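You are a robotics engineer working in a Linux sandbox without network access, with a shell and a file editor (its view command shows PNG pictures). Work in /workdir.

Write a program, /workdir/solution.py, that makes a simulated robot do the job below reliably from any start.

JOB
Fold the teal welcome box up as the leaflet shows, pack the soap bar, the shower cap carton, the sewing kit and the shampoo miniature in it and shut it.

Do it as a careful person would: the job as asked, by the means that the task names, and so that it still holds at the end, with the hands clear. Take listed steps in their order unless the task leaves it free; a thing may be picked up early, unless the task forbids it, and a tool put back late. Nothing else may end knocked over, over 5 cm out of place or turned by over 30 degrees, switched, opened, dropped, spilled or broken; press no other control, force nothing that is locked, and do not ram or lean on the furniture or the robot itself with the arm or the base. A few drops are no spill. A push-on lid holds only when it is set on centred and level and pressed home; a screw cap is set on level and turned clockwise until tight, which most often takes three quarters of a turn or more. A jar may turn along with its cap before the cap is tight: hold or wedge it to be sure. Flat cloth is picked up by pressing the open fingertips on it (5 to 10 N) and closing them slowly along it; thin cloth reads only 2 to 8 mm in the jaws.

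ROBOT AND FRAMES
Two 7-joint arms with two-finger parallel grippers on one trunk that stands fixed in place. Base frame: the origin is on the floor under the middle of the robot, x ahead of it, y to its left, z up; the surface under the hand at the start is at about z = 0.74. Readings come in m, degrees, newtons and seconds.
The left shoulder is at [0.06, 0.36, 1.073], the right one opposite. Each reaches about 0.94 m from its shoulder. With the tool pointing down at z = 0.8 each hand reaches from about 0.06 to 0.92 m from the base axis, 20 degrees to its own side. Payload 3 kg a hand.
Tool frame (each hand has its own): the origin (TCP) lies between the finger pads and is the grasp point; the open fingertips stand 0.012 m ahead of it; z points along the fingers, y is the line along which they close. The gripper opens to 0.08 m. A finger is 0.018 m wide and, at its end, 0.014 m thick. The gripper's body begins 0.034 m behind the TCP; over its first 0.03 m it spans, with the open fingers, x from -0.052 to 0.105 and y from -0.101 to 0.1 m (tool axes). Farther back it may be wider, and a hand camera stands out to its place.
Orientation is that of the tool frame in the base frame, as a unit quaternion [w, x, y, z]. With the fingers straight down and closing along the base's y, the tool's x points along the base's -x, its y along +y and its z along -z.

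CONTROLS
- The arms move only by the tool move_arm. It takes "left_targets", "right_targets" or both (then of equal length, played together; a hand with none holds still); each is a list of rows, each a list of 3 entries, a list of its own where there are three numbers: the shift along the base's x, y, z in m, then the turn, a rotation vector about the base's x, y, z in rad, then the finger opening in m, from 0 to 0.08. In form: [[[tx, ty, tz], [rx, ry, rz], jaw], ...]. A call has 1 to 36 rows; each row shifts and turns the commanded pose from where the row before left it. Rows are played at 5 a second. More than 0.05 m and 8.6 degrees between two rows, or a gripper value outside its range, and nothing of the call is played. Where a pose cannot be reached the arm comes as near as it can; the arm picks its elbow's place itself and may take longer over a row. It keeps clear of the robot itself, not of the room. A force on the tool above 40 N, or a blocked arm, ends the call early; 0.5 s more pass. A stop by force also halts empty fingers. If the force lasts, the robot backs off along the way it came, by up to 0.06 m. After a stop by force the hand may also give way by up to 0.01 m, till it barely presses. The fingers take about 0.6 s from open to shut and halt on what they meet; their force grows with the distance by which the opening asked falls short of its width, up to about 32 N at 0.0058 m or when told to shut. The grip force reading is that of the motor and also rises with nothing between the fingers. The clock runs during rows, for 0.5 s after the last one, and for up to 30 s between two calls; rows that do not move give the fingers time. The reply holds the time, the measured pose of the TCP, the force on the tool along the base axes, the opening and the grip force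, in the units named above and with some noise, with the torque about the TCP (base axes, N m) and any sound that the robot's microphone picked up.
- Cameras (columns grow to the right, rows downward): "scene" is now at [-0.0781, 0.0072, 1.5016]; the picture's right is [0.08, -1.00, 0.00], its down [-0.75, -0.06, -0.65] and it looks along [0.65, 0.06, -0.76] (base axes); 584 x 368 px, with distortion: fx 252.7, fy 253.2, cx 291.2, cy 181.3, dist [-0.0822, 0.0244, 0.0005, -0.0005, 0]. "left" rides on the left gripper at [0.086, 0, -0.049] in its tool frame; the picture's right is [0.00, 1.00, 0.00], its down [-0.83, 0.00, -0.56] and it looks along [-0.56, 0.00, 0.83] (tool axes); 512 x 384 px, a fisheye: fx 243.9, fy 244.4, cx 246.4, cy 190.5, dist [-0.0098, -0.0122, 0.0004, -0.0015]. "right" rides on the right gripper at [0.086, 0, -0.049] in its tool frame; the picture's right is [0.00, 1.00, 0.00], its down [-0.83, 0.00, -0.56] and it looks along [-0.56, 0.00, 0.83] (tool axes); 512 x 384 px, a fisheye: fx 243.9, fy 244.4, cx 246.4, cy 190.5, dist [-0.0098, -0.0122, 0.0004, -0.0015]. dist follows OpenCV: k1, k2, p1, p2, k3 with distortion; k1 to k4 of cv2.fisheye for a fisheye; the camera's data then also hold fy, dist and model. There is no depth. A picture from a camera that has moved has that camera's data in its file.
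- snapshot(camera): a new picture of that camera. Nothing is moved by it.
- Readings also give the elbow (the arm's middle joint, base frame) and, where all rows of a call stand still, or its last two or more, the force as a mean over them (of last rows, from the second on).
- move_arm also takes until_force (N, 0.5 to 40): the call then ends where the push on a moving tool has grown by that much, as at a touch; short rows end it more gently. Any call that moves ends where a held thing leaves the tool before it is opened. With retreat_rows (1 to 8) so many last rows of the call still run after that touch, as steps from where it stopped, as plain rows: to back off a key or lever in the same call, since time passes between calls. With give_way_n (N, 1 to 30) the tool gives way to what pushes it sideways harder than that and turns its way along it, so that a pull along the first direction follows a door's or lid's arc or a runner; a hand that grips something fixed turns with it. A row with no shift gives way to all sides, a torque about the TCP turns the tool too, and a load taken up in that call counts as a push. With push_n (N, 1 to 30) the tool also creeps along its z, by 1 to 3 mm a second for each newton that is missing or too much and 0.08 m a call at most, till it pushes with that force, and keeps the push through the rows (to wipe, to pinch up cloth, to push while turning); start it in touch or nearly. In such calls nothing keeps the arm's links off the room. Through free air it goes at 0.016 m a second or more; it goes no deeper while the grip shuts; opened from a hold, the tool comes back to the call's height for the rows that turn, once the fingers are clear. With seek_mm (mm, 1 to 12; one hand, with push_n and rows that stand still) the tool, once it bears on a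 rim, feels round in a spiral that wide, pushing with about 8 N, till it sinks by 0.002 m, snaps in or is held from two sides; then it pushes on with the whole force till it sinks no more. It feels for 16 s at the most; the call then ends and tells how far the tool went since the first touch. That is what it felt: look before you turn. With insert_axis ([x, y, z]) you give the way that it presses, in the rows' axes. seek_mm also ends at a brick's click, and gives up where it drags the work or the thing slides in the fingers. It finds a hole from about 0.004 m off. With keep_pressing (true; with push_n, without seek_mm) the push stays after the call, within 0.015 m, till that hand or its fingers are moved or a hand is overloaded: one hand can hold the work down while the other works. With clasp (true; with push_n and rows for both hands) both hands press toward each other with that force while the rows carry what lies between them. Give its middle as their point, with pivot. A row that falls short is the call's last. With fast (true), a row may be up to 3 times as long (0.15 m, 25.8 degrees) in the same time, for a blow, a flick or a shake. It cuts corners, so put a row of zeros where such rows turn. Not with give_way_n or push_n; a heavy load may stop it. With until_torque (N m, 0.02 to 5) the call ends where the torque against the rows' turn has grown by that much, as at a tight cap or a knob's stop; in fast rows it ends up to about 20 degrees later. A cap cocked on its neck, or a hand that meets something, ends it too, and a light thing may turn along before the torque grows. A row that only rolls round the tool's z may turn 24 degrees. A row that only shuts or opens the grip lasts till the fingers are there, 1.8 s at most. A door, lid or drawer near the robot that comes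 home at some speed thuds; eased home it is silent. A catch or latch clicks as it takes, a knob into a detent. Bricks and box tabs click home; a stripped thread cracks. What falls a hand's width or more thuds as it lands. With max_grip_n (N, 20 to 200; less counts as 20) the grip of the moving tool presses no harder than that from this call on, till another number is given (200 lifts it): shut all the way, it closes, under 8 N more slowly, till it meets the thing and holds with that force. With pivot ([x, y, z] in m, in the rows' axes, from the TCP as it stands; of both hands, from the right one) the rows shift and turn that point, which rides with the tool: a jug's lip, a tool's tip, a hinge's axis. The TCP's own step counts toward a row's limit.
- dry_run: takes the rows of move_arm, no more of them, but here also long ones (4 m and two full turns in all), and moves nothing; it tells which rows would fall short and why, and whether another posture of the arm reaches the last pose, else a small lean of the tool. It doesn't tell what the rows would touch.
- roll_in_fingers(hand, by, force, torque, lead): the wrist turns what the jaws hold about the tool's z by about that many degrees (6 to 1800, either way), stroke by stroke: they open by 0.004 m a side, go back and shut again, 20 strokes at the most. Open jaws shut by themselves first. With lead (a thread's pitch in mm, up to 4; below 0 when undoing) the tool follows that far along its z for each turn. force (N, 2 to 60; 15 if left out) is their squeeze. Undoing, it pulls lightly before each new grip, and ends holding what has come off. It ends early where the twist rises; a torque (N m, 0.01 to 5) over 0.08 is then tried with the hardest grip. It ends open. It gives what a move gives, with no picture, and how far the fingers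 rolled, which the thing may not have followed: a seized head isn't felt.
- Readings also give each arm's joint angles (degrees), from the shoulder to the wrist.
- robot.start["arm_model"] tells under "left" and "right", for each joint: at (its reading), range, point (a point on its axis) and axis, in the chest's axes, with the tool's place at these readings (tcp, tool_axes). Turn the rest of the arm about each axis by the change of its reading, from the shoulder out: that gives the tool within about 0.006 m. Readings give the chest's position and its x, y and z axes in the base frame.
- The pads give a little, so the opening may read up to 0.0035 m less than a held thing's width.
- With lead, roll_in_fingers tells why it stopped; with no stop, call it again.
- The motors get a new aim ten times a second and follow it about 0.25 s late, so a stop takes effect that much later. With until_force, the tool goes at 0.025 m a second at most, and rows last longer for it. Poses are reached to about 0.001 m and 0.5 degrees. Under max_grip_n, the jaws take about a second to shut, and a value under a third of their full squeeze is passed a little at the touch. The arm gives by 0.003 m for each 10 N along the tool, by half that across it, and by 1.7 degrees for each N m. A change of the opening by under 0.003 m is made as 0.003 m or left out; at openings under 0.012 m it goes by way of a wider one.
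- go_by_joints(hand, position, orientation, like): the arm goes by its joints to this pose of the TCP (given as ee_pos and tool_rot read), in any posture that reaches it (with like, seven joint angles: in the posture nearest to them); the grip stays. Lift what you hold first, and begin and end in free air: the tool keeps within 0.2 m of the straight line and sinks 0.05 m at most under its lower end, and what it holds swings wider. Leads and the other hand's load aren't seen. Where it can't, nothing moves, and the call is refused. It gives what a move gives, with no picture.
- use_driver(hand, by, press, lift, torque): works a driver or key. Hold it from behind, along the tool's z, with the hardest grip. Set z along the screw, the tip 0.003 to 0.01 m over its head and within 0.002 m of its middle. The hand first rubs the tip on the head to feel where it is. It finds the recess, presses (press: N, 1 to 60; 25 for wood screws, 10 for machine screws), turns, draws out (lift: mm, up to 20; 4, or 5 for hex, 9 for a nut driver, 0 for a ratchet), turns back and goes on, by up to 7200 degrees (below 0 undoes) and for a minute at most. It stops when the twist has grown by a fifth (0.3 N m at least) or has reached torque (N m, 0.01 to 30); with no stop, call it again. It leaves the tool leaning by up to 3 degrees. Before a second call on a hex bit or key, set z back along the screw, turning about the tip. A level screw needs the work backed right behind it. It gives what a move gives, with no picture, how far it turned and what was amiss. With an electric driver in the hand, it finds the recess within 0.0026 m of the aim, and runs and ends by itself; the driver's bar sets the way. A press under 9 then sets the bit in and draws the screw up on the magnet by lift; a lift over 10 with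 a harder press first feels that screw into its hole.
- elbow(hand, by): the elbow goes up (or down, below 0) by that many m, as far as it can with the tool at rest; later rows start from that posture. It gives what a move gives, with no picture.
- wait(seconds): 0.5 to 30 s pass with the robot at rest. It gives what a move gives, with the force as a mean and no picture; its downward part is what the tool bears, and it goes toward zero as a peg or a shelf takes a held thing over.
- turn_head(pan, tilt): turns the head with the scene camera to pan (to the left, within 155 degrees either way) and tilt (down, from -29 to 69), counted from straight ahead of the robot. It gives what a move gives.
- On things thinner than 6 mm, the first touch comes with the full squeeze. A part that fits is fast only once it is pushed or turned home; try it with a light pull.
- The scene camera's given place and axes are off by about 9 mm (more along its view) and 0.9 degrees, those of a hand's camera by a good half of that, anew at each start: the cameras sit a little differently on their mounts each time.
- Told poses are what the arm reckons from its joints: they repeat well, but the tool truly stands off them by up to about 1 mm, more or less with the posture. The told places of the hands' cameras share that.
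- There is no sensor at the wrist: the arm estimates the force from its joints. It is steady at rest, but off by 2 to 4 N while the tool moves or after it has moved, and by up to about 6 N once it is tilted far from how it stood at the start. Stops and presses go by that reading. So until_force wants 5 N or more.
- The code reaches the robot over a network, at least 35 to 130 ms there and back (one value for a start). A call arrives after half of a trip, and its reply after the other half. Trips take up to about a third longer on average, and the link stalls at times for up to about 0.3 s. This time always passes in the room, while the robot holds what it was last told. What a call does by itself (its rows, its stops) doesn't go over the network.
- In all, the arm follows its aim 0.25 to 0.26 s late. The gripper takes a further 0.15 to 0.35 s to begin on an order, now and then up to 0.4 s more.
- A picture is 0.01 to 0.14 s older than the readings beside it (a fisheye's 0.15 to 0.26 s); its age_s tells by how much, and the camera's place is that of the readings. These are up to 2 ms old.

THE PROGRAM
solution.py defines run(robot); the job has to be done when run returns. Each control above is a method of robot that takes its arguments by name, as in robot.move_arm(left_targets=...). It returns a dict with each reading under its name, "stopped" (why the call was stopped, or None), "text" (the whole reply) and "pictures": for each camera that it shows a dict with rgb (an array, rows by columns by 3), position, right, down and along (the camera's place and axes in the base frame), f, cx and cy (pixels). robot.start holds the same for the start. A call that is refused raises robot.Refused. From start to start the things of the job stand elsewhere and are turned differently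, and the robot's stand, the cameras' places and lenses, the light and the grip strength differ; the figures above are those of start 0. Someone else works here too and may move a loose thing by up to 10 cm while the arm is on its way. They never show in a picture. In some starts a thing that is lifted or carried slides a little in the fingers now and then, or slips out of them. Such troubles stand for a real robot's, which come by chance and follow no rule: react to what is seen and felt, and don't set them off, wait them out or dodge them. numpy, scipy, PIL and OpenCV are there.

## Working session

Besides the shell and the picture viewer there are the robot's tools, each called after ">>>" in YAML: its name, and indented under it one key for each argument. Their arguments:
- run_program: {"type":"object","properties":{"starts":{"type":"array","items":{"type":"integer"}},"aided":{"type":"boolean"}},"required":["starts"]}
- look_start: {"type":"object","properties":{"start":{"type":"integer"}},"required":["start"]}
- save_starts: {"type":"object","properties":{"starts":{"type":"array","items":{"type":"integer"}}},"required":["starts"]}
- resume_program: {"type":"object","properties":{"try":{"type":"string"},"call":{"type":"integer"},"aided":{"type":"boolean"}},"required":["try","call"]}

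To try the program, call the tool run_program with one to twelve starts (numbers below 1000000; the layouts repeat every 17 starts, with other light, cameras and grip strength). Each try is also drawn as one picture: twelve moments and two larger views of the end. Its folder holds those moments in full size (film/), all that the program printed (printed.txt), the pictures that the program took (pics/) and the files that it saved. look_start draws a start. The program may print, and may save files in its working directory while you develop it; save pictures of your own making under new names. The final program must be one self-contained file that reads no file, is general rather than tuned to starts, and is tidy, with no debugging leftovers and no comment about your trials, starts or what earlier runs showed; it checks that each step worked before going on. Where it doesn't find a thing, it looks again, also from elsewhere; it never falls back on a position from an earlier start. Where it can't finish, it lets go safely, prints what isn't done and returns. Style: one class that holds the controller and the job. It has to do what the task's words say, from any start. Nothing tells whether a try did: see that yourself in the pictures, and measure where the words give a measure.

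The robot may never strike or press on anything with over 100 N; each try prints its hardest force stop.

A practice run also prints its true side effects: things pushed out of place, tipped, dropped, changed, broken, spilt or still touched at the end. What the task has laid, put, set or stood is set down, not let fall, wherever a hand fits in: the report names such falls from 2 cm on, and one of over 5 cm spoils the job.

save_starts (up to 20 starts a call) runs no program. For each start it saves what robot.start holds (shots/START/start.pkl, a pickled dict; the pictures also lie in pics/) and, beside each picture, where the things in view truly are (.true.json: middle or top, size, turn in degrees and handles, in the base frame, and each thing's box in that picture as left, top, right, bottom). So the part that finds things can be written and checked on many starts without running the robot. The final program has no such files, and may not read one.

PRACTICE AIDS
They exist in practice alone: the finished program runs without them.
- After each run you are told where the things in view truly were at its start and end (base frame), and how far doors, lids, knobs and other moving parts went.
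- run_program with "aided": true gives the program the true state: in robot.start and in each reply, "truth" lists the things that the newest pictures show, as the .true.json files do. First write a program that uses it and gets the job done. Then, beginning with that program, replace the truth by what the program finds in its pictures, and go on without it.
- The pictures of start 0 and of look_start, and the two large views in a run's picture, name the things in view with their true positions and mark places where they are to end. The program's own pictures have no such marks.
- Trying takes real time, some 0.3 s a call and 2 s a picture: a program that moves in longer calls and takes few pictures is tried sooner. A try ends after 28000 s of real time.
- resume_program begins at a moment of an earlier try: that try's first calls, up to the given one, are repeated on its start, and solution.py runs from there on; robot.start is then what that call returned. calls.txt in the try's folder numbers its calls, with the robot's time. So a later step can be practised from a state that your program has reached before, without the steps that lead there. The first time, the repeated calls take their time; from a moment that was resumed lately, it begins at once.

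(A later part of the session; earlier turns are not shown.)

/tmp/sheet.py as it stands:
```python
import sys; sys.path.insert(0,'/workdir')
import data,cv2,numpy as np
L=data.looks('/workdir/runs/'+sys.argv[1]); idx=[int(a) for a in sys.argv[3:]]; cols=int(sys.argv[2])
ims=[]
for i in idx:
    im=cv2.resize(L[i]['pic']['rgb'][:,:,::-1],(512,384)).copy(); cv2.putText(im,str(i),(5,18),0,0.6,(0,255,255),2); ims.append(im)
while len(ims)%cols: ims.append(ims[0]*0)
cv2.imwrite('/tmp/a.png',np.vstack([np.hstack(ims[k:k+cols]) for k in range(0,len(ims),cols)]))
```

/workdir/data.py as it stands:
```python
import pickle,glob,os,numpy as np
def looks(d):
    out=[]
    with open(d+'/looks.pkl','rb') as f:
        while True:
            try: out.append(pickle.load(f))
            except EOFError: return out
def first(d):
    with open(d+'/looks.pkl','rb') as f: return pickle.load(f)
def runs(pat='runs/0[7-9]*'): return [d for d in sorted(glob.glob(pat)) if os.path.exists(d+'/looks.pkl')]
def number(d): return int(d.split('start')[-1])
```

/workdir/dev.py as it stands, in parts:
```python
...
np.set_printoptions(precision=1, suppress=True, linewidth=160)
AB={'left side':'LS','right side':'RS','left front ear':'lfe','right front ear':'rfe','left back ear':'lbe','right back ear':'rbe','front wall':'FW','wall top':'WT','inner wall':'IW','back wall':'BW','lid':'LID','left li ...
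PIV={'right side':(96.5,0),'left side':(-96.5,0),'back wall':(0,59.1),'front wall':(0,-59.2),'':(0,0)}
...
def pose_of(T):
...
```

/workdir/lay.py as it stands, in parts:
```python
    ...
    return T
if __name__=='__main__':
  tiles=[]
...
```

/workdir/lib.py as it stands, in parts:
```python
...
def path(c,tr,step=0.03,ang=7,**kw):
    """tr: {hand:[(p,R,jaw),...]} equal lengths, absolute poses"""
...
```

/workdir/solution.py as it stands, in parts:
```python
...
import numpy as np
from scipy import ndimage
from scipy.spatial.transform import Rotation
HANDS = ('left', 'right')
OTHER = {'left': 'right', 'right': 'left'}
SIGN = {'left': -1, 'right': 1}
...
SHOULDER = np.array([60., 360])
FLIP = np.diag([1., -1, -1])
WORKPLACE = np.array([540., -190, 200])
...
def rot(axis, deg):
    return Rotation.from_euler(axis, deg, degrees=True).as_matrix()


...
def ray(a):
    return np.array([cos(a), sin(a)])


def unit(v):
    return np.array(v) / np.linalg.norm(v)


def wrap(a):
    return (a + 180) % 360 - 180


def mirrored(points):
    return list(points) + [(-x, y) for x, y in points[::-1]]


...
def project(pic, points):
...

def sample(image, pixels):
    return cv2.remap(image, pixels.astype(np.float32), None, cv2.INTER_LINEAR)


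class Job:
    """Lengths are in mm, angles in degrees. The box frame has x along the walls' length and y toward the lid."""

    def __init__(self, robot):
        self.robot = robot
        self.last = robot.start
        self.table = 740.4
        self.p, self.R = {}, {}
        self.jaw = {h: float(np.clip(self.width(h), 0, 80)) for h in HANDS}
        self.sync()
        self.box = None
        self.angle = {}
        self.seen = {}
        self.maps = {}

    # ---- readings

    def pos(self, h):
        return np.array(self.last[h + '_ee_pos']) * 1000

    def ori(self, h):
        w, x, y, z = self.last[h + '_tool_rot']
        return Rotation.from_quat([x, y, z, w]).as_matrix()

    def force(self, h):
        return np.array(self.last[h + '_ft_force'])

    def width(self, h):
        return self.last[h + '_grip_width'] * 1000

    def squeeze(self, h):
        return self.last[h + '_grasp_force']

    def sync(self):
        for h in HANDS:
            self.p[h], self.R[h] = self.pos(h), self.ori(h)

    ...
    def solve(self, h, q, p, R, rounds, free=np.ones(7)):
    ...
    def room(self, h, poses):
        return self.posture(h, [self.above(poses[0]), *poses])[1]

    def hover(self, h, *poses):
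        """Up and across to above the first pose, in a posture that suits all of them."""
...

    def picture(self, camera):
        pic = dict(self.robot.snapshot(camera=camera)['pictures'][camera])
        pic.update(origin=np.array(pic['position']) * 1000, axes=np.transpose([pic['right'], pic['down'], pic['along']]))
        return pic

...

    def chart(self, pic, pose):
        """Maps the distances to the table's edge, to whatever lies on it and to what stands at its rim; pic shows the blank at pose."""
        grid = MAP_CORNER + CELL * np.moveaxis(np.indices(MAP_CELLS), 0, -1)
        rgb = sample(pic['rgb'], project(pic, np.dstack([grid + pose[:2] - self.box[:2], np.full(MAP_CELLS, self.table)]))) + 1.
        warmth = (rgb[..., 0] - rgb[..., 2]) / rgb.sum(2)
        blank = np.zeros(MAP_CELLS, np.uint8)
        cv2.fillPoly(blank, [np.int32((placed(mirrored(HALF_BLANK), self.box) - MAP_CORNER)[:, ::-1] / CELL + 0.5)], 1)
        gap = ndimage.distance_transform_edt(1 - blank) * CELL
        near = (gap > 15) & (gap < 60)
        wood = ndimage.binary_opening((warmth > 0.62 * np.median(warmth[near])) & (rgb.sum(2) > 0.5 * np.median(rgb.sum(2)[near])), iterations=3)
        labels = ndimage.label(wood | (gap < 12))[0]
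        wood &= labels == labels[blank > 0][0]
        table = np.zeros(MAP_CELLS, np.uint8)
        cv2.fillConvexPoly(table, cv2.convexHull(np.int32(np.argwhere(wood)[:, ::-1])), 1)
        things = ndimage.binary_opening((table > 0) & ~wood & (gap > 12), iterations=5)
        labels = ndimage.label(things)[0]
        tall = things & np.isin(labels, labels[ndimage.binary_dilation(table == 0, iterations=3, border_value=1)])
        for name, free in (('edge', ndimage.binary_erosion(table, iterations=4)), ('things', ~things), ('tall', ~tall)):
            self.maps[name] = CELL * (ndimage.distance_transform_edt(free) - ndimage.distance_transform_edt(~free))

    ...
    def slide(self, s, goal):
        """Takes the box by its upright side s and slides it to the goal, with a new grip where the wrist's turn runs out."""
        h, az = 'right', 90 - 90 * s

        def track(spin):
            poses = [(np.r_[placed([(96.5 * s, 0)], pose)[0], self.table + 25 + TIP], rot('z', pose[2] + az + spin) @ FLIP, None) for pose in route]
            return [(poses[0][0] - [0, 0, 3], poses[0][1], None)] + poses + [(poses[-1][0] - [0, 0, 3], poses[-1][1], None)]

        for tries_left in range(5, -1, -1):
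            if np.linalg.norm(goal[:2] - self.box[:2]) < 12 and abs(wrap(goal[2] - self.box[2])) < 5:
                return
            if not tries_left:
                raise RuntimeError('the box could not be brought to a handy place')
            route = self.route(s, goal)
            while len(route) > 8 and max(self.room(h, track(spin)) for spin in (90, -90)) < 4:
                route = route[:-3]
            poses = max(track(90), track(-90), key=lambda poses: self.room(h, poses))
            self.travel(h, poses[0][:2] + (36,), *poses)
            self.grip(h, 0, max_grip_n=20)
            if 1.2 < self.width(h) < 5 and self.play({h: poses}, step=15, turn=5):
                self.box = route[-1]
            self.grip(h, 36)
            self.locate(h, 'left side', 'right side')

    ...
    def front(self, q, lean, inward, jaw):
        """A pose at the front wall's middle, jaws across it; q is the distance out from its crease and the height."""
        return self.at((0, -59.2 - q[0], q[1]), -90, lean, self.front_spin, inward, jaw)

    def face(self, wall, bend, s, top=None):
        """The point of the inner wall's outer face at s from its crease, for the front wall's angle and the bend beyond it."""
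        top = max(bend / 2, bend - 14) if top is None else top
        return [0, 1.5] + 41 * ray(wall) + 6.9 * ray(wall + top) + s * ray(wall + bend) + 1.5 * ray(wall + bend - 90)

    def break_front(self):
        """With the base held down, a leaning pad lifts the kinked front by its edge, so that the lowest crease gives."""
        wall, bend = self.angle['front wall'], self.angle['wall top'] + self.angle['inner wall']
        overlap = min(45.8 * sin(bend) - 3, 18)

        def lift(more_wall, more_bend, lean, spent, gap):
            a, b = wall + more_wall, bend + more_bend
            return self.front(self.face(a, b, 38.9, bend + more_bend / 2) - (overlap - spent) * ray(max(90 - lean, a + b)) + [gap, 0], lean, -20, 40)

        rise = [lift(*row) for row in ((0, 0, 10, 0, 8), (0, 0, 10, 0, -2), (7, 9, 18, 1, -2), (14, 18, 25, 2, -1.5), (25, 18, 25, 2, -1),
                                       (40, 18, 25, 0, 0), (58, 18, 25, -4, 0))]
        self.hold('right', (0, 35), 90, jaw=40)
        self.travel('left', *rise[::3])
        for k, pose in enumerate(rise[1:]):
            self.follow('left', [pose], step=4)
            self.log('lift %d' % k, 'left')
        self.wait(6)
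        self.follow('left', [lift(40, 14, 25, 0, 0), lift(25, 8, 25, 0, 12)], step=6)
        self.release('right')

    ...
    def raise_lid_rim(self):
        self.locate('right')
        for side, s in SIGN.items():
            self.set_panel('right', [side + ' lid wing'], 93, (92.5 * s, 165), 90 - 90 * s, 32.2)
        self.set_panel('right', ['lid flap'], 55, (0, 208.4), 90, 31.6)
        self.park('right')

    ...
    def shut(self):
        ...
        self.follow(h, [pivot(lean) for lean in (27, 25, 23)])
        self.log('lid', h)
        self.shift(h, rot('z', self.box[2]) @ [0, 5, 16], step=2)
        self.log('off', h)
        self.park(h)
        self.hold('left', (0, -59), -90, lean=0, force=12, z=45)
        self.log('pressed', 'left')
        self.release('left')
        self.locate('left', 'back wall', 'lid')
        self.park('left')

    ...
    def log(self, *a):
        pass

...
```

View /tmp/a.png

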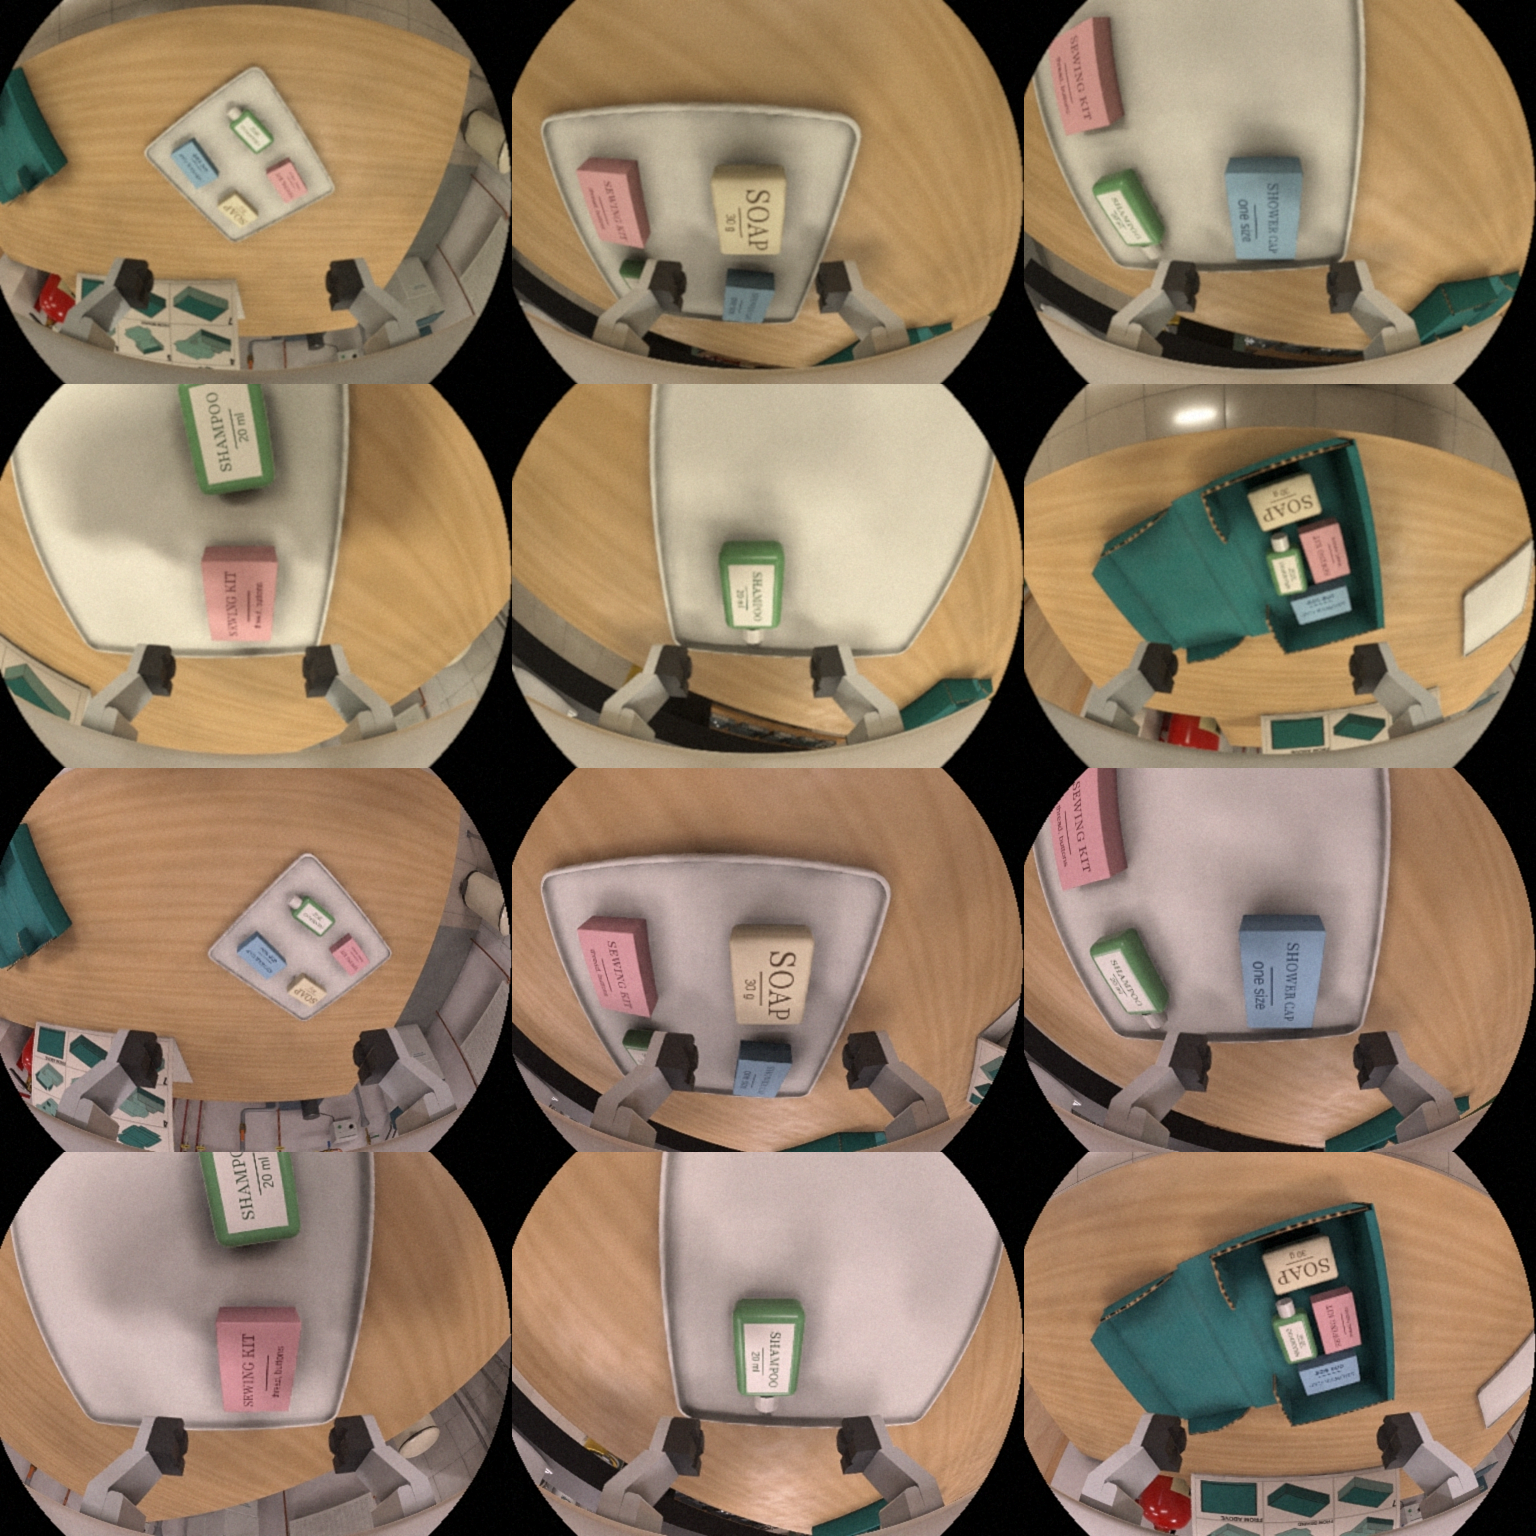

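```bash
cd /workdir
python - <<'E'
s=open('solution.py').read()
s=s.replace('''def sample(image, pixels):
    return cv2.remap(image, pixels.astype(np.float32), None, cv2.INTER_LINEAR)

''','''def sample(image, pixels):
    return cv2.remap(image, pixels.astype(np.float32), None, cv2.INTER_LINEAR)


def mounted(pic, error):
    """The picture with its camera shifted and turned by the error of its mount."""
    turn = Rotation.from_rotvec(error[3:], degrees=True).as_matrix()
    return dict(pic, origin=pic['origin'] + pic['axes'] @ error[:3], axes=pic['axes'] @ turn)


def coverage(weights, outlines):
    """The sum of a picture's weights within the outlines."""
    mask = np.zeros(weights.shape, np.uint8)
    for outline in outlines:
        cv2.fillPoly(mask, [np.int32(outline * 16)], 1, shift=4)
    return cv2.mean(weights, mask)[0] * cv2.countNonZero(mask)


def climb(score, x, steps, rounds=4):
    """A pattern search for the highest score, whose steps are halved each round."""
    best = score(x)
    for scale in 0.5 ** np.arange(rounds):
        before = None
        while best != before:
            before = best
            for step in np.r_[steps, np.negative(steps)] * scale:
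                while (value := score(x + step)) > best:
                    x, best = x + step, value
    return x, best


def cut_out():
    """For each panel of the blank: its parent, a point of its crease, the direction away from that, and its outline."""
    tab = [(71, -146), (71, -149.2), (36, -149.2), (36, -146)]
    panels = {'base': (None, (0, 0), 0, mirrored([(96.5, -59.2), (96.5, 59.1)])),
              'front wall': ('base', (0, -59.2), -90, mirrored([(96.5, -59.2), (96.5, -100.2)])),
              'wall top': ('front wall', (0, -100.2), -90, mirrored([(93, -100.2), (93, -107.1)])),
              'inner wall': ('wall top', (0, -107.1), -90, mirrored([(92.5, -107.1), (90, -146), *tab])),
              'back wall': ('base', (0, 59.1), 90, mirrored([(97, 59.1), (97, 100)])),
              'lid': ('back wall', (0, 100), 90, mirrored([(93, 100), (93, 208.4)])),
              'lid flap': ('lid', (0, 208.4), 90, mirrored([(87, 208.4), (75, 240)]))}
    wing = [(92.5, 106.5), (100, 108.5), (105, 112), (111.5, 119), (118, 129), (124.7, 141.5), (124.7, 188), (92.5, 201)]
    for side, s in SIGN.items():
        for name, parent, crease, az, outline in (
                (' side', 'base', (96.5, 0), 90 - 90 * s, [(96.5, -56), (137.7, -56), (137.7, 56), (96.5, 56)]),
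                (' front ear', side + ' side', (0, -56), -90, [(100.3, -56), (100.3, -109.5), (125.5, -109.5), (135.5, -89.5), (135.5, -56)]),
                (' back ear', side + ' side', (0, 56), 90, [(100.3, 56), (100.3, 103.3), (135.5, 103.3), (135.5, 56)]),
                (' lid wing', 'lid', (92.5, 165), 90 - 90 * s, wing)):
            panels[side + name] = parent, np.multiply(crease, (s, 1)), az, np.multiply(outline, (s, 1))
    return panels


PANELS = cut_out()
NAMES = list(PANELS)

''')
a=s.index("    def picture(self, camera):"); b=s.index("    def chart(self, pic, pose):")
s=s[:a]+'''    def trace_blank(self):
        """Points along all panels' outlines with their outward normals, and a raster of which panel lies where."""
        self.raster = np.full((600, 600), -1, np.int32)
        rows = []
        for k, (_, _, _, outline) in enumerate(PANELS.values()):
            outline = np.array(outline, float)
            cv2.fillPoly(self.raster, [np.int32((outline[:, ::-1] + 300) * 16)], k, shift=4)
            way = np.sign(cv2.contourArea(np.float32(outline), True))
            for a, b in zip(outline, np.roll(outline, -1, 0)):
                n = int(np.ceil(np.linalg.norm(b - a) / 5))
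                rows += [(*(a + (b - a) * (i + 0.5) / n), 0, *(way * unit(b - a)[::-1] * [1, -1]), 0, k) for i in range(n)]
        self.rim, self.normal, owner = np.hsplit(np.array(rows), [3, 6])
        self.owner = np.int32(owner[:, 0])
        self.cut = self.panel_at(self.rim + 2 * self.normal) < 0
        self.rim += 1.2 * self.normal * ~self.cut[:, None]

    def panel_at(self, points):
        cells = np.int32(np.clip(points[..., :2] + 300.5, 0, 599))
        return self.raster[cells[..., 0], cells[..., 1]]

    def frames(self, x):
        """Each panel's rotation and shift from the flat blank to the base frame; x holds the box's pose and then the panels' angles."""
        turns = Rotation.from_rotvec([np.r_[ray(az - 90), 0] * a for (_, _, az, _), a in zip(PANELS.values(), x[3:])], degrees=True).as_matrix()
        R, t = {None: rot('z', x[2])}, {None: np.r_[x[:2], self.table + 1.5]}
        for (name, (parent, crease, _, _)), turn in zip(PANELS.items(), turns):
            R[name] = R[parent] @ turn
            t[name] = t[parent] + (R[parent] - R[name])[:, :2] @ crease
        return np.array([R[name] for name in NAMES]), np.array([t[name] for name in NAMES])

    def edges(self, x, pic):
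        """The rim points where the picture should turn from teal to something else: their panels, their places on these, their
        pixels and the direction of that turn."""
        R, t = self.frames(x)
        eye = np.einsum('kij,ki->kj', R, pic['origin'] - t)
        sight = eye[self.owner] - self.rim
        open_cut = self.cut & ((sight * self.normal).sum(1) > 0.25 * np.linalg.norm(sight, axis=1))
        k = np.r_[np.arange(len(sight)), np.flatnonzero(open_cut)]
        face = np.sign(sight[k, 2:]) * np.where(np.arange(len(k)) < len(sight), 1, -1)[:, None] * [0, 0, 1.5]
        owner, spots = self.owner[k], self.rim[k] + face
        points, along, outward = (np.einsum('nij,nj->ni', R[owner], v) + t[owner] for v in (
            spots, spots + np.cross(self.normal[k], [0, 0, 1]), spots + np.where(open_cut[k, None], -face, self.normal[k])))
        ends = np.einsum('kij,nki->nkj', R, points[:, None] - t) - eye
        reach = -eye[:, 2] / ends[..., 2]
        hit = self.panel_at(eye + reach[..., None] * ends) == np.arange(len(NAMES))
        hidden = (hit & (reach > 0) & (reach < 0.985) & (owner[:, None] != np.arange(len(NAMES)))).any(1)
        pixels = project(pic, points)
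        across = (project(pic, along) - pixels)[:, ::-1] * [1, -1]
        across *= np.sign((across * (project(pic, outward) - pixels)).sum(1, keepdims=True))
        keep = ~hidden & (np.linalg.norm(across, axis=1) > 0.2) & (sample(pic['valid'], pixels[None])[0] > 0.99)
        return owner[keep], spots[keep], pixels[keep], across[keep]

    def contrast(self, pic, pixels, across, offsets):
        """How much the teal falls off across the edges, at these offsets from them."""
        across = across / np.linalg.norm(across, axis=1, keepdims=True)
        points = pixels[:, None] + across[:, None] * np.array(offsets)[:, None]
        return sum(side * sample(pic['teal'], points + (across[:, ::-1] * [k, -k] - 1.2 * side * across)[:, None])
                   for side in (1, -1) for k in (-2, 0, 2)) / 3

    def overlap(self, x, pics):
        R, t = self.frames(x)
        points = np.einsum('nij,nj->ni', R[self.owner], self.rim) + t[self.owner]
        return sum(coverage(pic['teal'], np.split(project(pic, points), np.flatnonzero(np.diff(self.owner)) + 1)) for pic in pics)

    def likeness(self, x, pics):
        total = self.overlap(x, pics)
        for pic in pics:
            _, _, pixels, across = self.edges(x, pic)
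            if len(pixels):
                total += 10 * np.clip(self.contrast(pic, pixels, across, [-1.5, 0, 1.5]).max(1), 0, 0.8) @ np.linalg.norm(across, axis=1)
        return total

    def adjust(self, h, x, pics, spread):
        """Least squares on the edges for the box's pose, the panels' angles and the camera's mount; gives the share of edges found."""
        x = prior = np.r_[x, self.mount[h]]
        known = linalg.block_diag(np.diag(1. / np.square(spread)), np.linalg.inv(self.doubt[h]))
        for span in (8, 6, 5, 4, 3, 3, 2.5, 2.5):
            offsets = np.arange(-span, span + 0.1, 0.25)
            A, b, found = known.copy(), known @ (prior - x), []
            nudged = [x, *(x + 0.01 * np.eye(len(x)))]
            frames = [self.frames(y) for y in nudged]
            for pic in pics:
                owner, spots, pixels, across = self.edges(x, mounted(pic, x[-6:]))
                if not len(pixels):
                    continue
                contrast = self.contrast(pic, pixels, across, offsets)
                best = np.argmax(contrast * np.exp(-0.5 * (offsets / span) ** 2), 1)
                peak = np.maximum(contrast - 0.6 * contrast[np.arange(len(best)), best, None], 1e-6) * (abs(offsets - offsets[best, None]) < 1.6)
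                miss = peak @ offsets / peak.sum(1)
                strength = np.clip(contrast[np.arange(len(best)), best] - 0.35, 0, 0.6) / 0.6
                weight = strength / (1 + (3 * miss / span) ** 2) / 2.5
                moved = np.array([project(mounted(pic, y[-6:]), np.einsum('nij,nj->ni', R[owner], spots) + t[owner])
                                  for y, (R, t) in zip(nudged, frames)])
                J = np.einsum('kni,ni->nk', moved[1:] - moved[0], across / np.linalg.norm(across, axis=1, keepdims=True)) / 0.01
                A, b = A + J.T * weight @ J, b + J.T * weight @ miss
                found.append((strength > 0.3) & (abs(miss) < 1.5))
                self.debug(pic, owner, spots, pixels, across, miss, strength)
            x = x + np.linalg.solve(A, b)
        return x, np.linalg.inv(A), sum(f.sum() for f in found)

    def debug(self, *a):
        pass

    def fit(self, h, pics, names):
        """Finds the box near where it was, with the named panels at any angle; tells whether the pictures bear that out."""
        x = np.r_[self.box, list(self.angle.values())]
        seen = [mounted(pic, self.mount[h]) for pic in pics]
        steps = np.eye(len(x))[:3] * [[8], [8], [4]]
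        chain = [name for name in names if name in ('front wall', 'wall top', 'inner wall')]
        groups = [[name] for name in names if name not in chain] + [chain] * bool(chain)
        for _ in range(2):
            x = climb(lambda x: self.overlap(x, seen), x, steps)[0]
            for group in groups:
                k = [3 + NAMES.index(name) for name in group]
                scan = np.arange(-48 if 'ear' in group[0] else 0, 113, (3, 8, 16)[len(k) - 1])
                trials = np.tile(x, (len(scan) ** len(k), 1))
                trials[:, k] = list(itertools.product(scan, repeat=len(k)))
                x = max(trials, key=lambda x: self.likeness(x, seen))
                x = climb(lambda x: self.likeness(x, seen), x, 4 * np.eye(len(x))[k], 2)[0]
        spread = [20, 20, 10] + [0.01 if name == 'base' else 15 if name in names else 2.5 if abs(a) > 3 else 0.3 for name, a in self.angle.items()]
        x, doubt, found = self.adjust(h, x, pics, spread)
        self.found = found
        if found < 40 * len(pics):
            return False
        self.box, self.angle = x[:3], dict(zip(NAMES, x[3:]))
        self.mount[h], self.doubt[h] = x[-6:], doubt[-6:, -6:] + np.diag(np.square([0.4] * 3 + [0.06] * 3))
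        return True

    def picture(self, camera):
        return self.develop(camera, self.robot.snapshot(camera=camera)['pictures'][camera])

    def develop(self, camera, pic):
        """Adds the camera's frame, the colours as logarithms of red and blue over green with white at zero, and how teal each pixel is."""
        rgb = np.float32(pic['rgb'])
        colour = np.log((rgb[..., ::2] + 8) / (rgb[..., 1:2] + 8))
        card = (colour[..., 0] < -0.3) & (abs(colour[..., 1]) < 0.2) & (rgb[..., 1] > 70)
        if card.sum() > self.white.get(camera, (0, 300))[1]:
            self.white[camera] = np.median(colour[card], 0) - np.float32(TEAL), card.sum()
        colour -= self.white.get(camera, (0, 0))[0]
        valid = np.float32(ndimage.minimum_filter(ndimage.maximum_filter(rgb.max(2), 5), 15, mode='constant') > 16)
        return dict(pic, origin=np.array(pic['position']) * 1000, axes=np.transpose([pic['right'], pic['down'], pic['along']]),
                    colour=colour, valid=valid, teal=np.clip((-colour[..., 0] - 0.12) / 0.3, -1, 1))

    def view(self, h, xy, side=180, height=160, aside=0):
        """Brings the hand's camera over xy, on the given side of the hand."""
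        xy = xy + 45 * ray(side) + aside * ray(side + 90)
        for k in range(0, 241, 30):
            pose = np.r_[xy + k * unit([580, -SIGN[h] * 420] - xy), self.table + height], rot('z', side) @ FLIP, 80
            if self.room(h, [pose]) > 8 and np.linalg.norm((pose[0] - self.pos(OTHER[h]))[:2]) > 240:
                with contextlib.suppress(RuntimeError):
                    self.hover(h, pose)
                    return self.picture(h)
        raise RuntimeError('the %s camera could not be brought over the work' % h)

'''+s[b:]
s=s.replace("from scipy import ndimage","from scipy import linalg, ndimage")
s=s.replace("FLIP = np.diag","TEAL = (-0.62, 0.03)\nFLIP = np.diag")
s=s.replace("""        self.angle = {}
        self.seen = {}
        self.maps = {}
""","""        self.angle = dict.fromkeys(NAMES, 0.)
        self.seen, self.maps, self.white = {}, {}, {}
        self.mount = {h: np.zeros(6) for h in HANDS}
        self.doubt = {h: np.diag(np.square([4, 4, 9, 0.6, 0.6, 0.6])) for h in HANDS}
        self.trace_blank()
""")
open('solution.py','w').write(s)
E
cat > vtest.py <<'E'
"""Replays saved looks through the box fit. usage: vtest.py run [draw indices]"""
import sys,time,pickle,numpy as np,cv2,data,dev
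from solution import *
np.set_printoptions(precision=1,suppress=True,linewidth=200)
class R: start=pickle.load(open('shots/7/start.pkl','rb'))
class V(Job):
    def debug(s,pic,*a): s.dbg[id(pic['rgb'])]=(pic,*a)
def draw(j):
    out=[]
    for pic,owner,spots,px,ac,miss,st in j.dbg.values():
        im=cv2.resize(pic['rgb'][:,:,::-1],None,fx=2,fy=2,interpolation=cv2.INTER_CUBIC)
        for p,m,s in zip(px,miss,st): cv2.circle(im,tuple(np.int32((p*2+.5)*8)),10,(0,0,255) if s<.3 else (255,255,255) if abs(m)<1 else (255,0,255),-1,cv2.LINE_AA,3)
        out.append(im)
    return out
def truth(l):
    b=dev.pose_of(l['T']); return b
def replay(d,show=(),quiet=False,stop=None):
    L=data.looks(d); j=V(R); ims=[]; i=0; j.res=[]
    while i<len(L) and (stop is None or i<=stop):
        l=L[i]; n=1
        if l['kind']=='find': j.box=truth(l)+[8,-8,2]; i+=1; continue
        if l['kind']=='item': i+=1; continue
        if l['kind']=='cal': n=3
        h=l['h']; names=list(l['names']); pics=[j.develop(h,m['pic']) for m in L[i:i+n]]
        if names==['left side','right side']: j.box=l['box'].copy(); names=[]
        if len(names)==1 and 'side' in names[0]: names+=[names[0][:-4]+e+' ear' for e in('front','back')]*int(l['T'].get(names[0],{'now':0})['now']>70)
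        if names==['inner wall','wall top']: names=['wall top']
        if len(names)==3 and 'front wall' in names:
            if l['known']['inner wall']>60: j.angle.update({'front wall':89.5,'wall top':80,'inner wall':99}); j.angle.update({n:90 for n in NAMES if 'front ear' in n or 'side' in n}); names=[]
            else: names=names[:2]
        if 'lid' in names: j.angle.update({'back wall':87,'lid':93,'lid flap':86}); names=['lid']
        j.dbg={}; t=time.time(); ok=j.fit(h,pics,names); b=truth(l)
        e=j.box-b if b is not None else np.zeros(3); e[2]=wrap(e[2])
        ea={dev.AB[n]:'%.0f/%.0f'%(j.angle[n],l['T'][n]['now']) for n in dev.AB if n in l['T'] and (n in names or abs(j.angle[n]-l['T'][n]['now'])>4)}
        bad=not ok or abs(e).max()>1.6 or any(abs(j.angle[n]-l['T'][n]['now'])>3 for n in names if n in l['T'])
        if bad or not quiet: print(d[5:],i,h[0],l['kind'][:3],'ok' if ok else 'NO',j.found,e,' '.join('%s=%s'%c for c in ea.items()),j.mount[h] if n==3 else '','%.1fs'%(time.time()-t),'<<<' if bad else '')
        j.res.append((i,h,dict(j.dbg),e))
        if i in show: ims+=draw(j)
        i+=n
    if ims:
        while len(ims)%2: ims.append(ims[0]*0)
        cv2.imwrite('/tmp/a.png',np.vstack([np.hstack(ims[k:k+2]) for k in range(0,len(ims),2)]))
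    return j
if __name__=='__main__':
    show=[int(a) for a in sys.argv[2:]]
    replay('runs/'+sys.argv[1],show,stop=max(show) if show else None)
E
python vtest.py 079_start25
```

```text
079_start25 1 r cal ok 983 [ 0.4 -0.9  0.3]  [-1.9  5.4 -4.6  0.5 -0.2 -0.2] 0.4s 
079_start25 4 r loc ok 326 [ 0.6 -0.6  0.1] RS=10/9  0.5s 
079_start25 5 r loc ok 296 [ 0.2 -1.   0.1] RS=54/53  0.5s 
079_start25 6 r loc ok 407 [ 1.4 -1.2 -0.1] RS=92/93 rfe=-35/-35 rbe=-35/-35  1.5s 
079_start25 7 r loc ok 372 [ 1.9 -0.7  0.2]   0.2s <<<
079_start25 8 r loc ok 397 [ 1.8 -0.4  0.3] LS=9/9  0.5s <<<
079_start25 9 r loc ok 407 [ 2.3 -0.6 -0.1] LS=50/57  0.5s <<<
079_start25 10 r loc ok 392 [ 2.3 -0.8  0.1] LS=10/90 lfe=22/-22 lbe=13/-22  1.5s <<<
079_start25 11 l cal ok 874 [ 0.5 -2.4 -0.1] LS=2/90 lbe=14/-22 [ 4.3 -0.6 -1.5 -1.  -0.4  0.6] 0.4s <<<
079_start25 14 r loc ok 355 [ 1.8 -0.6  0.1] LS=2/86 lfe=23/-22 rbe=86/85  1.1s <<<
079_start25 15 l loc ok 278 [ 0.1 -1.7  0.1] lfe=87/86 lbe=95/86  1.1s <<<
079_start25 16 l loc ok 282 [ 0.1 -1.8  0.1] lbe=95/86 WT=5/7  0.5s <<<
079_start25 17 l loc ok 280 [ 0.4 -1.7  0. ] lbe=95/86 WT=20/21  0.5s <<<
079_start25 18 l loc ok 97 [  8.2 -44.1  -2. ] LS=2/85 lbe=95/86 FW=10/25 WT=7/24  1.9s <<<
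079_start25 19 l loc ok 315 [ 1.3 -2.  -0.2] lbe=91/86  0.2s <<<
079_start25 20 r loc ok 310 [ 2.2 -0.6  0.2]   0.1s <<<
079_start25 21 r loc ok 365 [ 1.2 -0.2  0.2]   0.5s 
079_start25 22 r loc ok 359 [1.2 0.4 0.2] lw=98/98  0.5s 
079_start25 23 r loc ok 365 [1.8 0.2 0.3] rw=1/1  0.5s <<<
079_start25 24 r loc ok 381 [1.9 0.3 0.3] rw=11/13  0.5s <<<
079_start25 25 r loc ok 432 [2.1 0.2 0.3] WT=75/80 rw=96/97  0.5s <<<
079_start25 26 r loc ok 415 [1.9 0.9 0.3] WT=71/80  0.5s <<<
079_start25 27 r loc ok 421 [1.9 1.3 0.2] WT=67/80 IW=94/99 FLAP=46/54  0.5s <<<
079_start25 40 l loc ok 362 [ 1.4 -1.9 -0.2] WT=66/80 IW=93/99  0.1s <<<
079_start25 41 l loc ok 354 [-0.  -0.1 -0.1] WT=66/82 IW=93/98 LID=96/93  0.5s <<<
```

```bash
cd /workdir; cat > /tmp/res.py <<'E'
import sys; sys.path.insert(0,'/workdir')
from vtest import *
import collections
acc=collections.defaultdict(list)
for d in data.runs('runs/07[679]*'):
    L=data.looks(d)[:4]; j=V(R); j.box=truth(L[0])+[8,-8,2]; j.dbg={}
    j.fit('right',[j.develop('right',l['pic']) for l in L[1:4]],[]); e=j.box-truth(L[3]); e[2]=wrap(e[2])
    print(d[5:],j.found,e,'local',rot('z',j.box[2]).T@np.r_[e[:2],0],j.mount['right'],np.sqrt(np.diag(j.doubt['right'])),'rms %.2f'%np.sqrt(np.mean(np.concatenate([v[5][(v[6]>.9)&(abs(v[5])<1.5)] for v in j.dbg.values()])**2)))
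    for pic,owner,spots,px,ac,miss,st in j.dbg.values():
        for o,s,m,w,a in zip(owner,spots,miss,st,ac):
            if w>.9 and s[2]>0: acc[(o,round(s[0],1),round(s[1],1))].append(m)
im=np.full((1250,900,3),255,np.uint8)
for (o,x,y),v in acc.items():
    if len(v)>8:
        p=(int(450+3*x),int(760-3*y)); m=np.median(v); cv2.circle(im,p,2,(0,0,0),-1)
        if int(abs(x)/5+abs(y)/5)%3==0: cv2.putText(im,'%.1f'%m,(p[0]+3,p[1]-4),0,0.42,(0,0,200) if m>0 else (200,0,0),1)
cv2.imwrite('/tmp/a.png',im)
E
python /tmp/res.py
```

```text
076_start1 962 [-0.   0.9 -0.1] local [0.3 0.8 0. ] [-2.1  4.5  6.   0.3  0.1 -0.3] [0.7 0.6 0.5 0.1 0.1 0.1] rms 0.41
076_start13 1029 [ 0.6 -0.2 -0. ] local [0.6 0.2 0. ] [-2.6  3.8 -4.9 -0.6  0.2 -0.5] [0.7 0.7 0.5 0.1 0.1 0.1] rms 0.43
076_start16 947 [ 0.5 -0.2  0.5] local [-0.4  0.4  0. ] [ 2.5  6.6 -6.5 -0.6 -0.  -0.4] [0.7 0.7 0.5 0.1 0.1 0.1] rms 0.46
076_start3 904 [-0.7  0.2 -0.2] local [0.2 0.7 0. ] [3.6 1.  0.7 0.4 0.2 0.2] [0.7 0.6 0.5 0.1 0.1 0.2] rms 0.53
076_start6 970 [-0.  -0.7  0. ] local [0.4 0.5 0. ] [-2.8 -2.6  2.  -0.3  0.1  0.2] [0.7 0.6 0.5 0.1 0.1 0.1] rms 0.42
076_start9 953 [-0.   0.2  0.1] local [-0.  -0.1  0. ] [ 5.4  5.6  0.9 -0.5 -0.1 -0.4] [0.7 0.6 0.5 0.1 0.1 0.1] rms 0.45
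077_start1 976 [-0.1  1.1 -0.2] local [0.3 1.1 0. ] [-1.7  4.7  6.1  0.3 -0.  -0.2] [0.7 0.6 0.5 0.1 0.1 0.1] rms 0.41
077_start12 1038 [-0.3 -0.6 -0.1] local [ 0.2 -0.7  0. ] [ -0.4   3.7 -12.1  -0.6  -0.   -0.2] [0.7 0.7 0.5 0.1 0.1 0.1] rms 0.44
077_start16 941 [ 0.6 -0.3  0.3] local [-0.4  0.6  0. ] [ 3.1  7.  -6.5 -0.6 -0.2 -0.2] [0.7 0.7 0.5 0.1 0.1 0.1] rms 0.46
077_start6 983 [-0.1 -0.8  0.1] local [0.5 0.7 0. ] [-3.  -2.6  2.1 -0.3  0.1  0.2] [0.7 0.6 0.5 0.1 0.1 0.1] rms 0.43
077_start9 937 [0.  0.3 0.2] local [-0.1 -0.3  0. ] [ 5.7  5.7  1.1 -0.5 -0.1 -0.7] [0.7 0.6 0.5 0.1 0.1 0.1] rms 0.44
079_start17 981 [ 0.  -0.   0.2] local [-0. -0.  0.] [-5.6  5.7 -0.3 -0.1  0.4 -0.3] [0.8 0.7 0.4 0.1 0.1 0.1] rms 0.43
079_start19 988 [-0.2 -0.7  0.2] local [0.7 0.3 0. ] [ 0.3  3.4 -1.8 -0.5  0.7 -0.7] [0.6 0.7 0.5 0.1 0.1 0.1] rms 0.42
079_start20 892 [-0.7  0.3 -0.1] local [0.3 0.7 0. ] [ 1.3  0.6  2.5  0.2  0.2 -0.5] [0.7 0.7 0.5 0.1 0.1 0.2] rms 0.55
079_start21 954 [ 0.  -0.6  0. ] local [0.  0.6 0. ] [  6.1   0.2 -10.8  -0.4   0.1   0.4] [0.8 0.6 0.5 0.1 0.1 0.1] rms 0.44
079_start22 1006 [-0.1  0.8  0.3] local [-0.3  0.8  0. ] [ 0.7  2.3  4.9 -0.1  0.   0.1] [0.7 0.6 0.5 0.1 0.1 0.1] rms 0.41
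079_start24 954 [ 0.1 -0.   0.3] local [-0.  0.  0.] [ 1.6 -4.2 -8.  -0.2  0.4 -0.3] [0.7 0.6 0.5 0.1 0.1 0.1] rms 0.44
079_start25 983 [ 0.4 -0.9  0.3] local [-0.6  0.8  0. ] [-1.9  5.4 -4.6  0.5 -0.2 -0.2] [0.8 0.7 0.5 0.1 0.1 0.1] rms 0.48
079_start27 995 [ 0.6 -0.3 -0. ] local [0.3 0.6 0. ] [  2.1   4.6 -14.6   0.2   0.3   0.1] [0.7 0.7 0.5 0.1 0.1 0.1] rms 0.44
```

View /tmp/a.png

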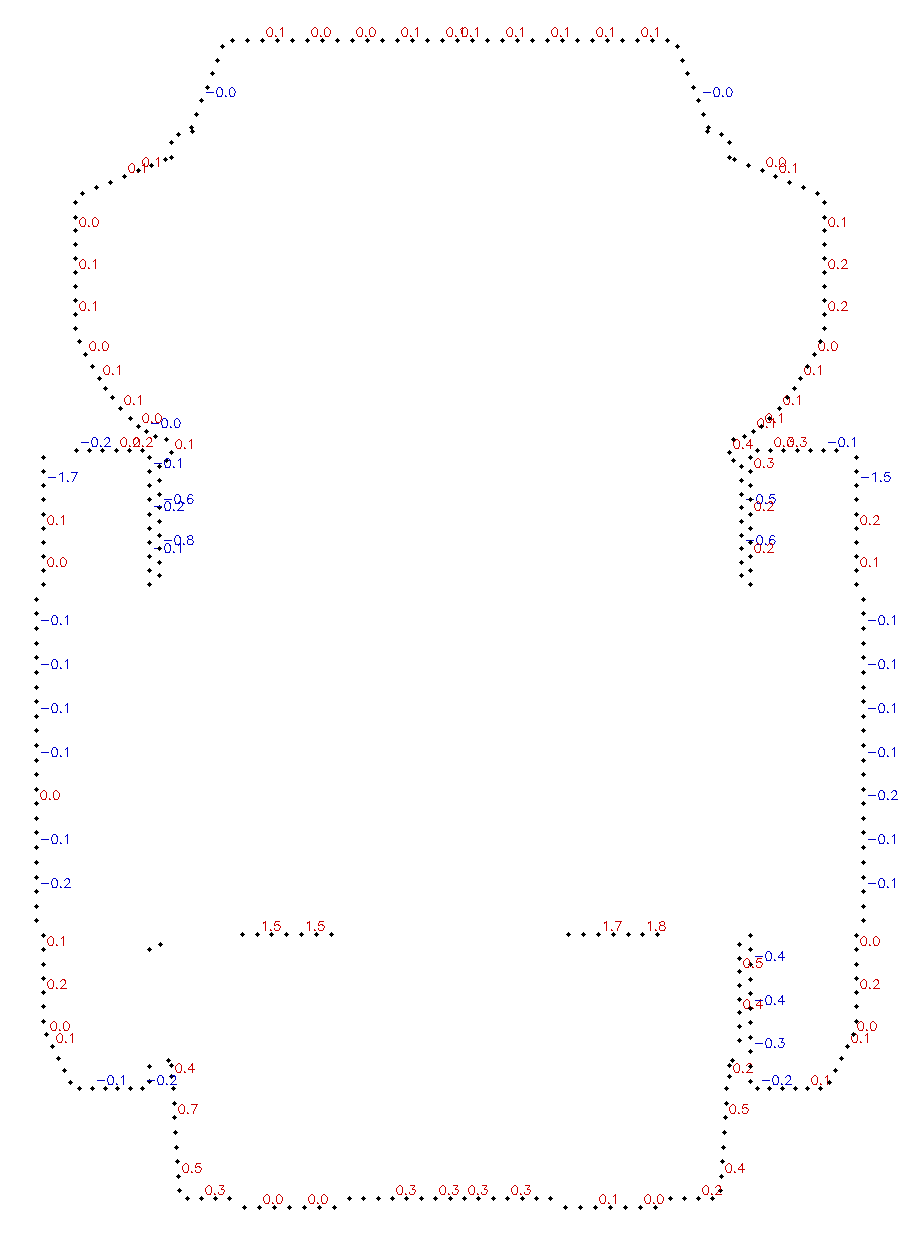

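```bash
cd /workdir; python - <<'E'
s=open('solution.py').read()
s=s.replace("(135.5, 103.3), (135.5, 56)","(130.5, 103.3), (135.5, 93.3), (135.5, 56)")
s=s.replace("mirrored([(92.5, -107.1), (90, -146), *tab])","mirrored([(93, -107.1), (90.4, -146.2), *tab])").replace("tab = [(71, -146), (71, -149.2), (36, -149.2), (36, -146)]","tab = [(71, -146.2), (71, -149.2), (36, -149.2), (36, -146.2)]")
s=s.replace("mirrored([(97, 59.1), (97, 100)])","mirrored([(96.5, 59.1), (96.5, 100)])")
s=s.replace("""        self.cut = self.panel_at(self.rim + 2 * self.normal) < 0
""","""        neighbour = self.panel_at(self.rim + 2 * self.normal)
        self.cut, self.crease = neighbour < 0, np.maximum(neighbour, self.owner)
""")
s=s.replace("""        k = np.r_[np.arange(len(sight)), np.flatnonzero(open_cut)]
        face = np.sign(sight[k, 2:]) * np.where(np.arange(len(k)) < len(sight), 1, -1)[:, None] * [0, 0, 1.5]
""","""        near, far = np.flatnonzero(self.cut | (x[3 + self.crease] > 45) & (sight[:, 2] < 0)), np.flatnonzero(open_cut)
        k = np.r_[near, far]
        face = np.sign(np.r_[sight[near, 2:], -sight[far, 2:]]) * [0, 0, 1.5]
""")
open('solution.py','w').write(s)
E
python vtest.py 079_start25 7 9 19 27 | tail -n 22
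```

```text
079_start25 4 r loc ok 320 [ 0.6 -0.5  0. ] RS=10/9  0.3s 
079_start25 5 r loc ok 288 [ 0.4 -0.8  0.1] RS=53/53  0.3s 
079_start25 6 r loc ok 285 [ 0.7 -1.   0. ] RS=79/93 rfe=-30/-35 rbe=-27/-35  0.9s <<<
079_start25 7 r loc ok 275 [ 0.8 -1.   0.3] RS=81/90 rfe=-30/-35 rbe=-30/-35  0.1s 
079_start25 8 r loc ok 301 [ 0.6 -1.1  0.5] LS=9/9 RS=81/90 rfe=-28/-35 rbe=-30/-35  0.3s 
079_start25 9 r loc ok 309 [ 1.  -1.4  0.1] LS=45/57 RS=81/90 rfe=-28/-35 rbe=-31/-35  0.3s <<<
079_start25 10 r loc ok 295 [ 0.8 -1.8  0.3] LS=9/90 RS=82/90 lfe=22/-22 rfe=-29/-35 lbe=16/-22  0.8s <<<
079_start25 11 l cal ok 839 [ 0.6 -2.2 -0.2] LS=2/90 lbe=17/-22 [ 4.4 -0.4 -1.5 -0.9 -0.4  0.6] 0.2s <<<
079_start25 14 r loc ok 311 [ 1.5 -0.8  0. ] LS=2/86 lfe=22/-22 rbe=85/85  0.6s 
079_start25 15 l loc ok 275 [ 0.2 -1.7  0. ] lfe=86/86 lbe=95/86  0.7s <<<
079_start25 16 l loc ok 274 [ 0.3 -1.9  0. ] lbe=95/86 WT=5/7  0.3s <<<
079_start25 17 l loc ok 277 [ 0.6 -1.7 -0. ] lbe=95/86 rbe=90/85 WT=20/21  0.3s <<<
079_start25 18 l loc ok 78 [  7.3 -47.3  -1.7] LS=2/85 lbe=95/86 rbe=90/85 FW=-3/25 WT=24/24  1.2s <<<
079_start25 19 l loc ok 288 [ 1.6 -2.  -0.3] lbe=91/86 rbe=90/85  0.1s <<<
079_start25 20 r loc ok 292 [ 2.2 -1.   0.1] rbe=89/85  0.1s <<<
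079_start25 21 r loc ok 328 [ 1.3 -0.6  0.1]   0.3s 
079_start25 22 r loc ok 329 [1.2 0.2 0.1] lw=98/98  0.4s 
079_start25 23 r loc ok 330 [1.9 0.1 0.1] rw=3/1  0.4s <<<
079_start25 24 r loc ok 347 [1.9 0.2 0.1] rw=12/13  0.3s <<<
079_start25 25 r loc ok 361 [ 2.2 -0.1  0. ] rw=98/97  0.4s <<<
079_start25 26 r loc ok 358 [2.  0.4 0.1]   0.4s <<<
079_start25 27 r loc ok 359 [ 2.1  0.6 -0. ] FLAP=48/54  0.4s <<<
```

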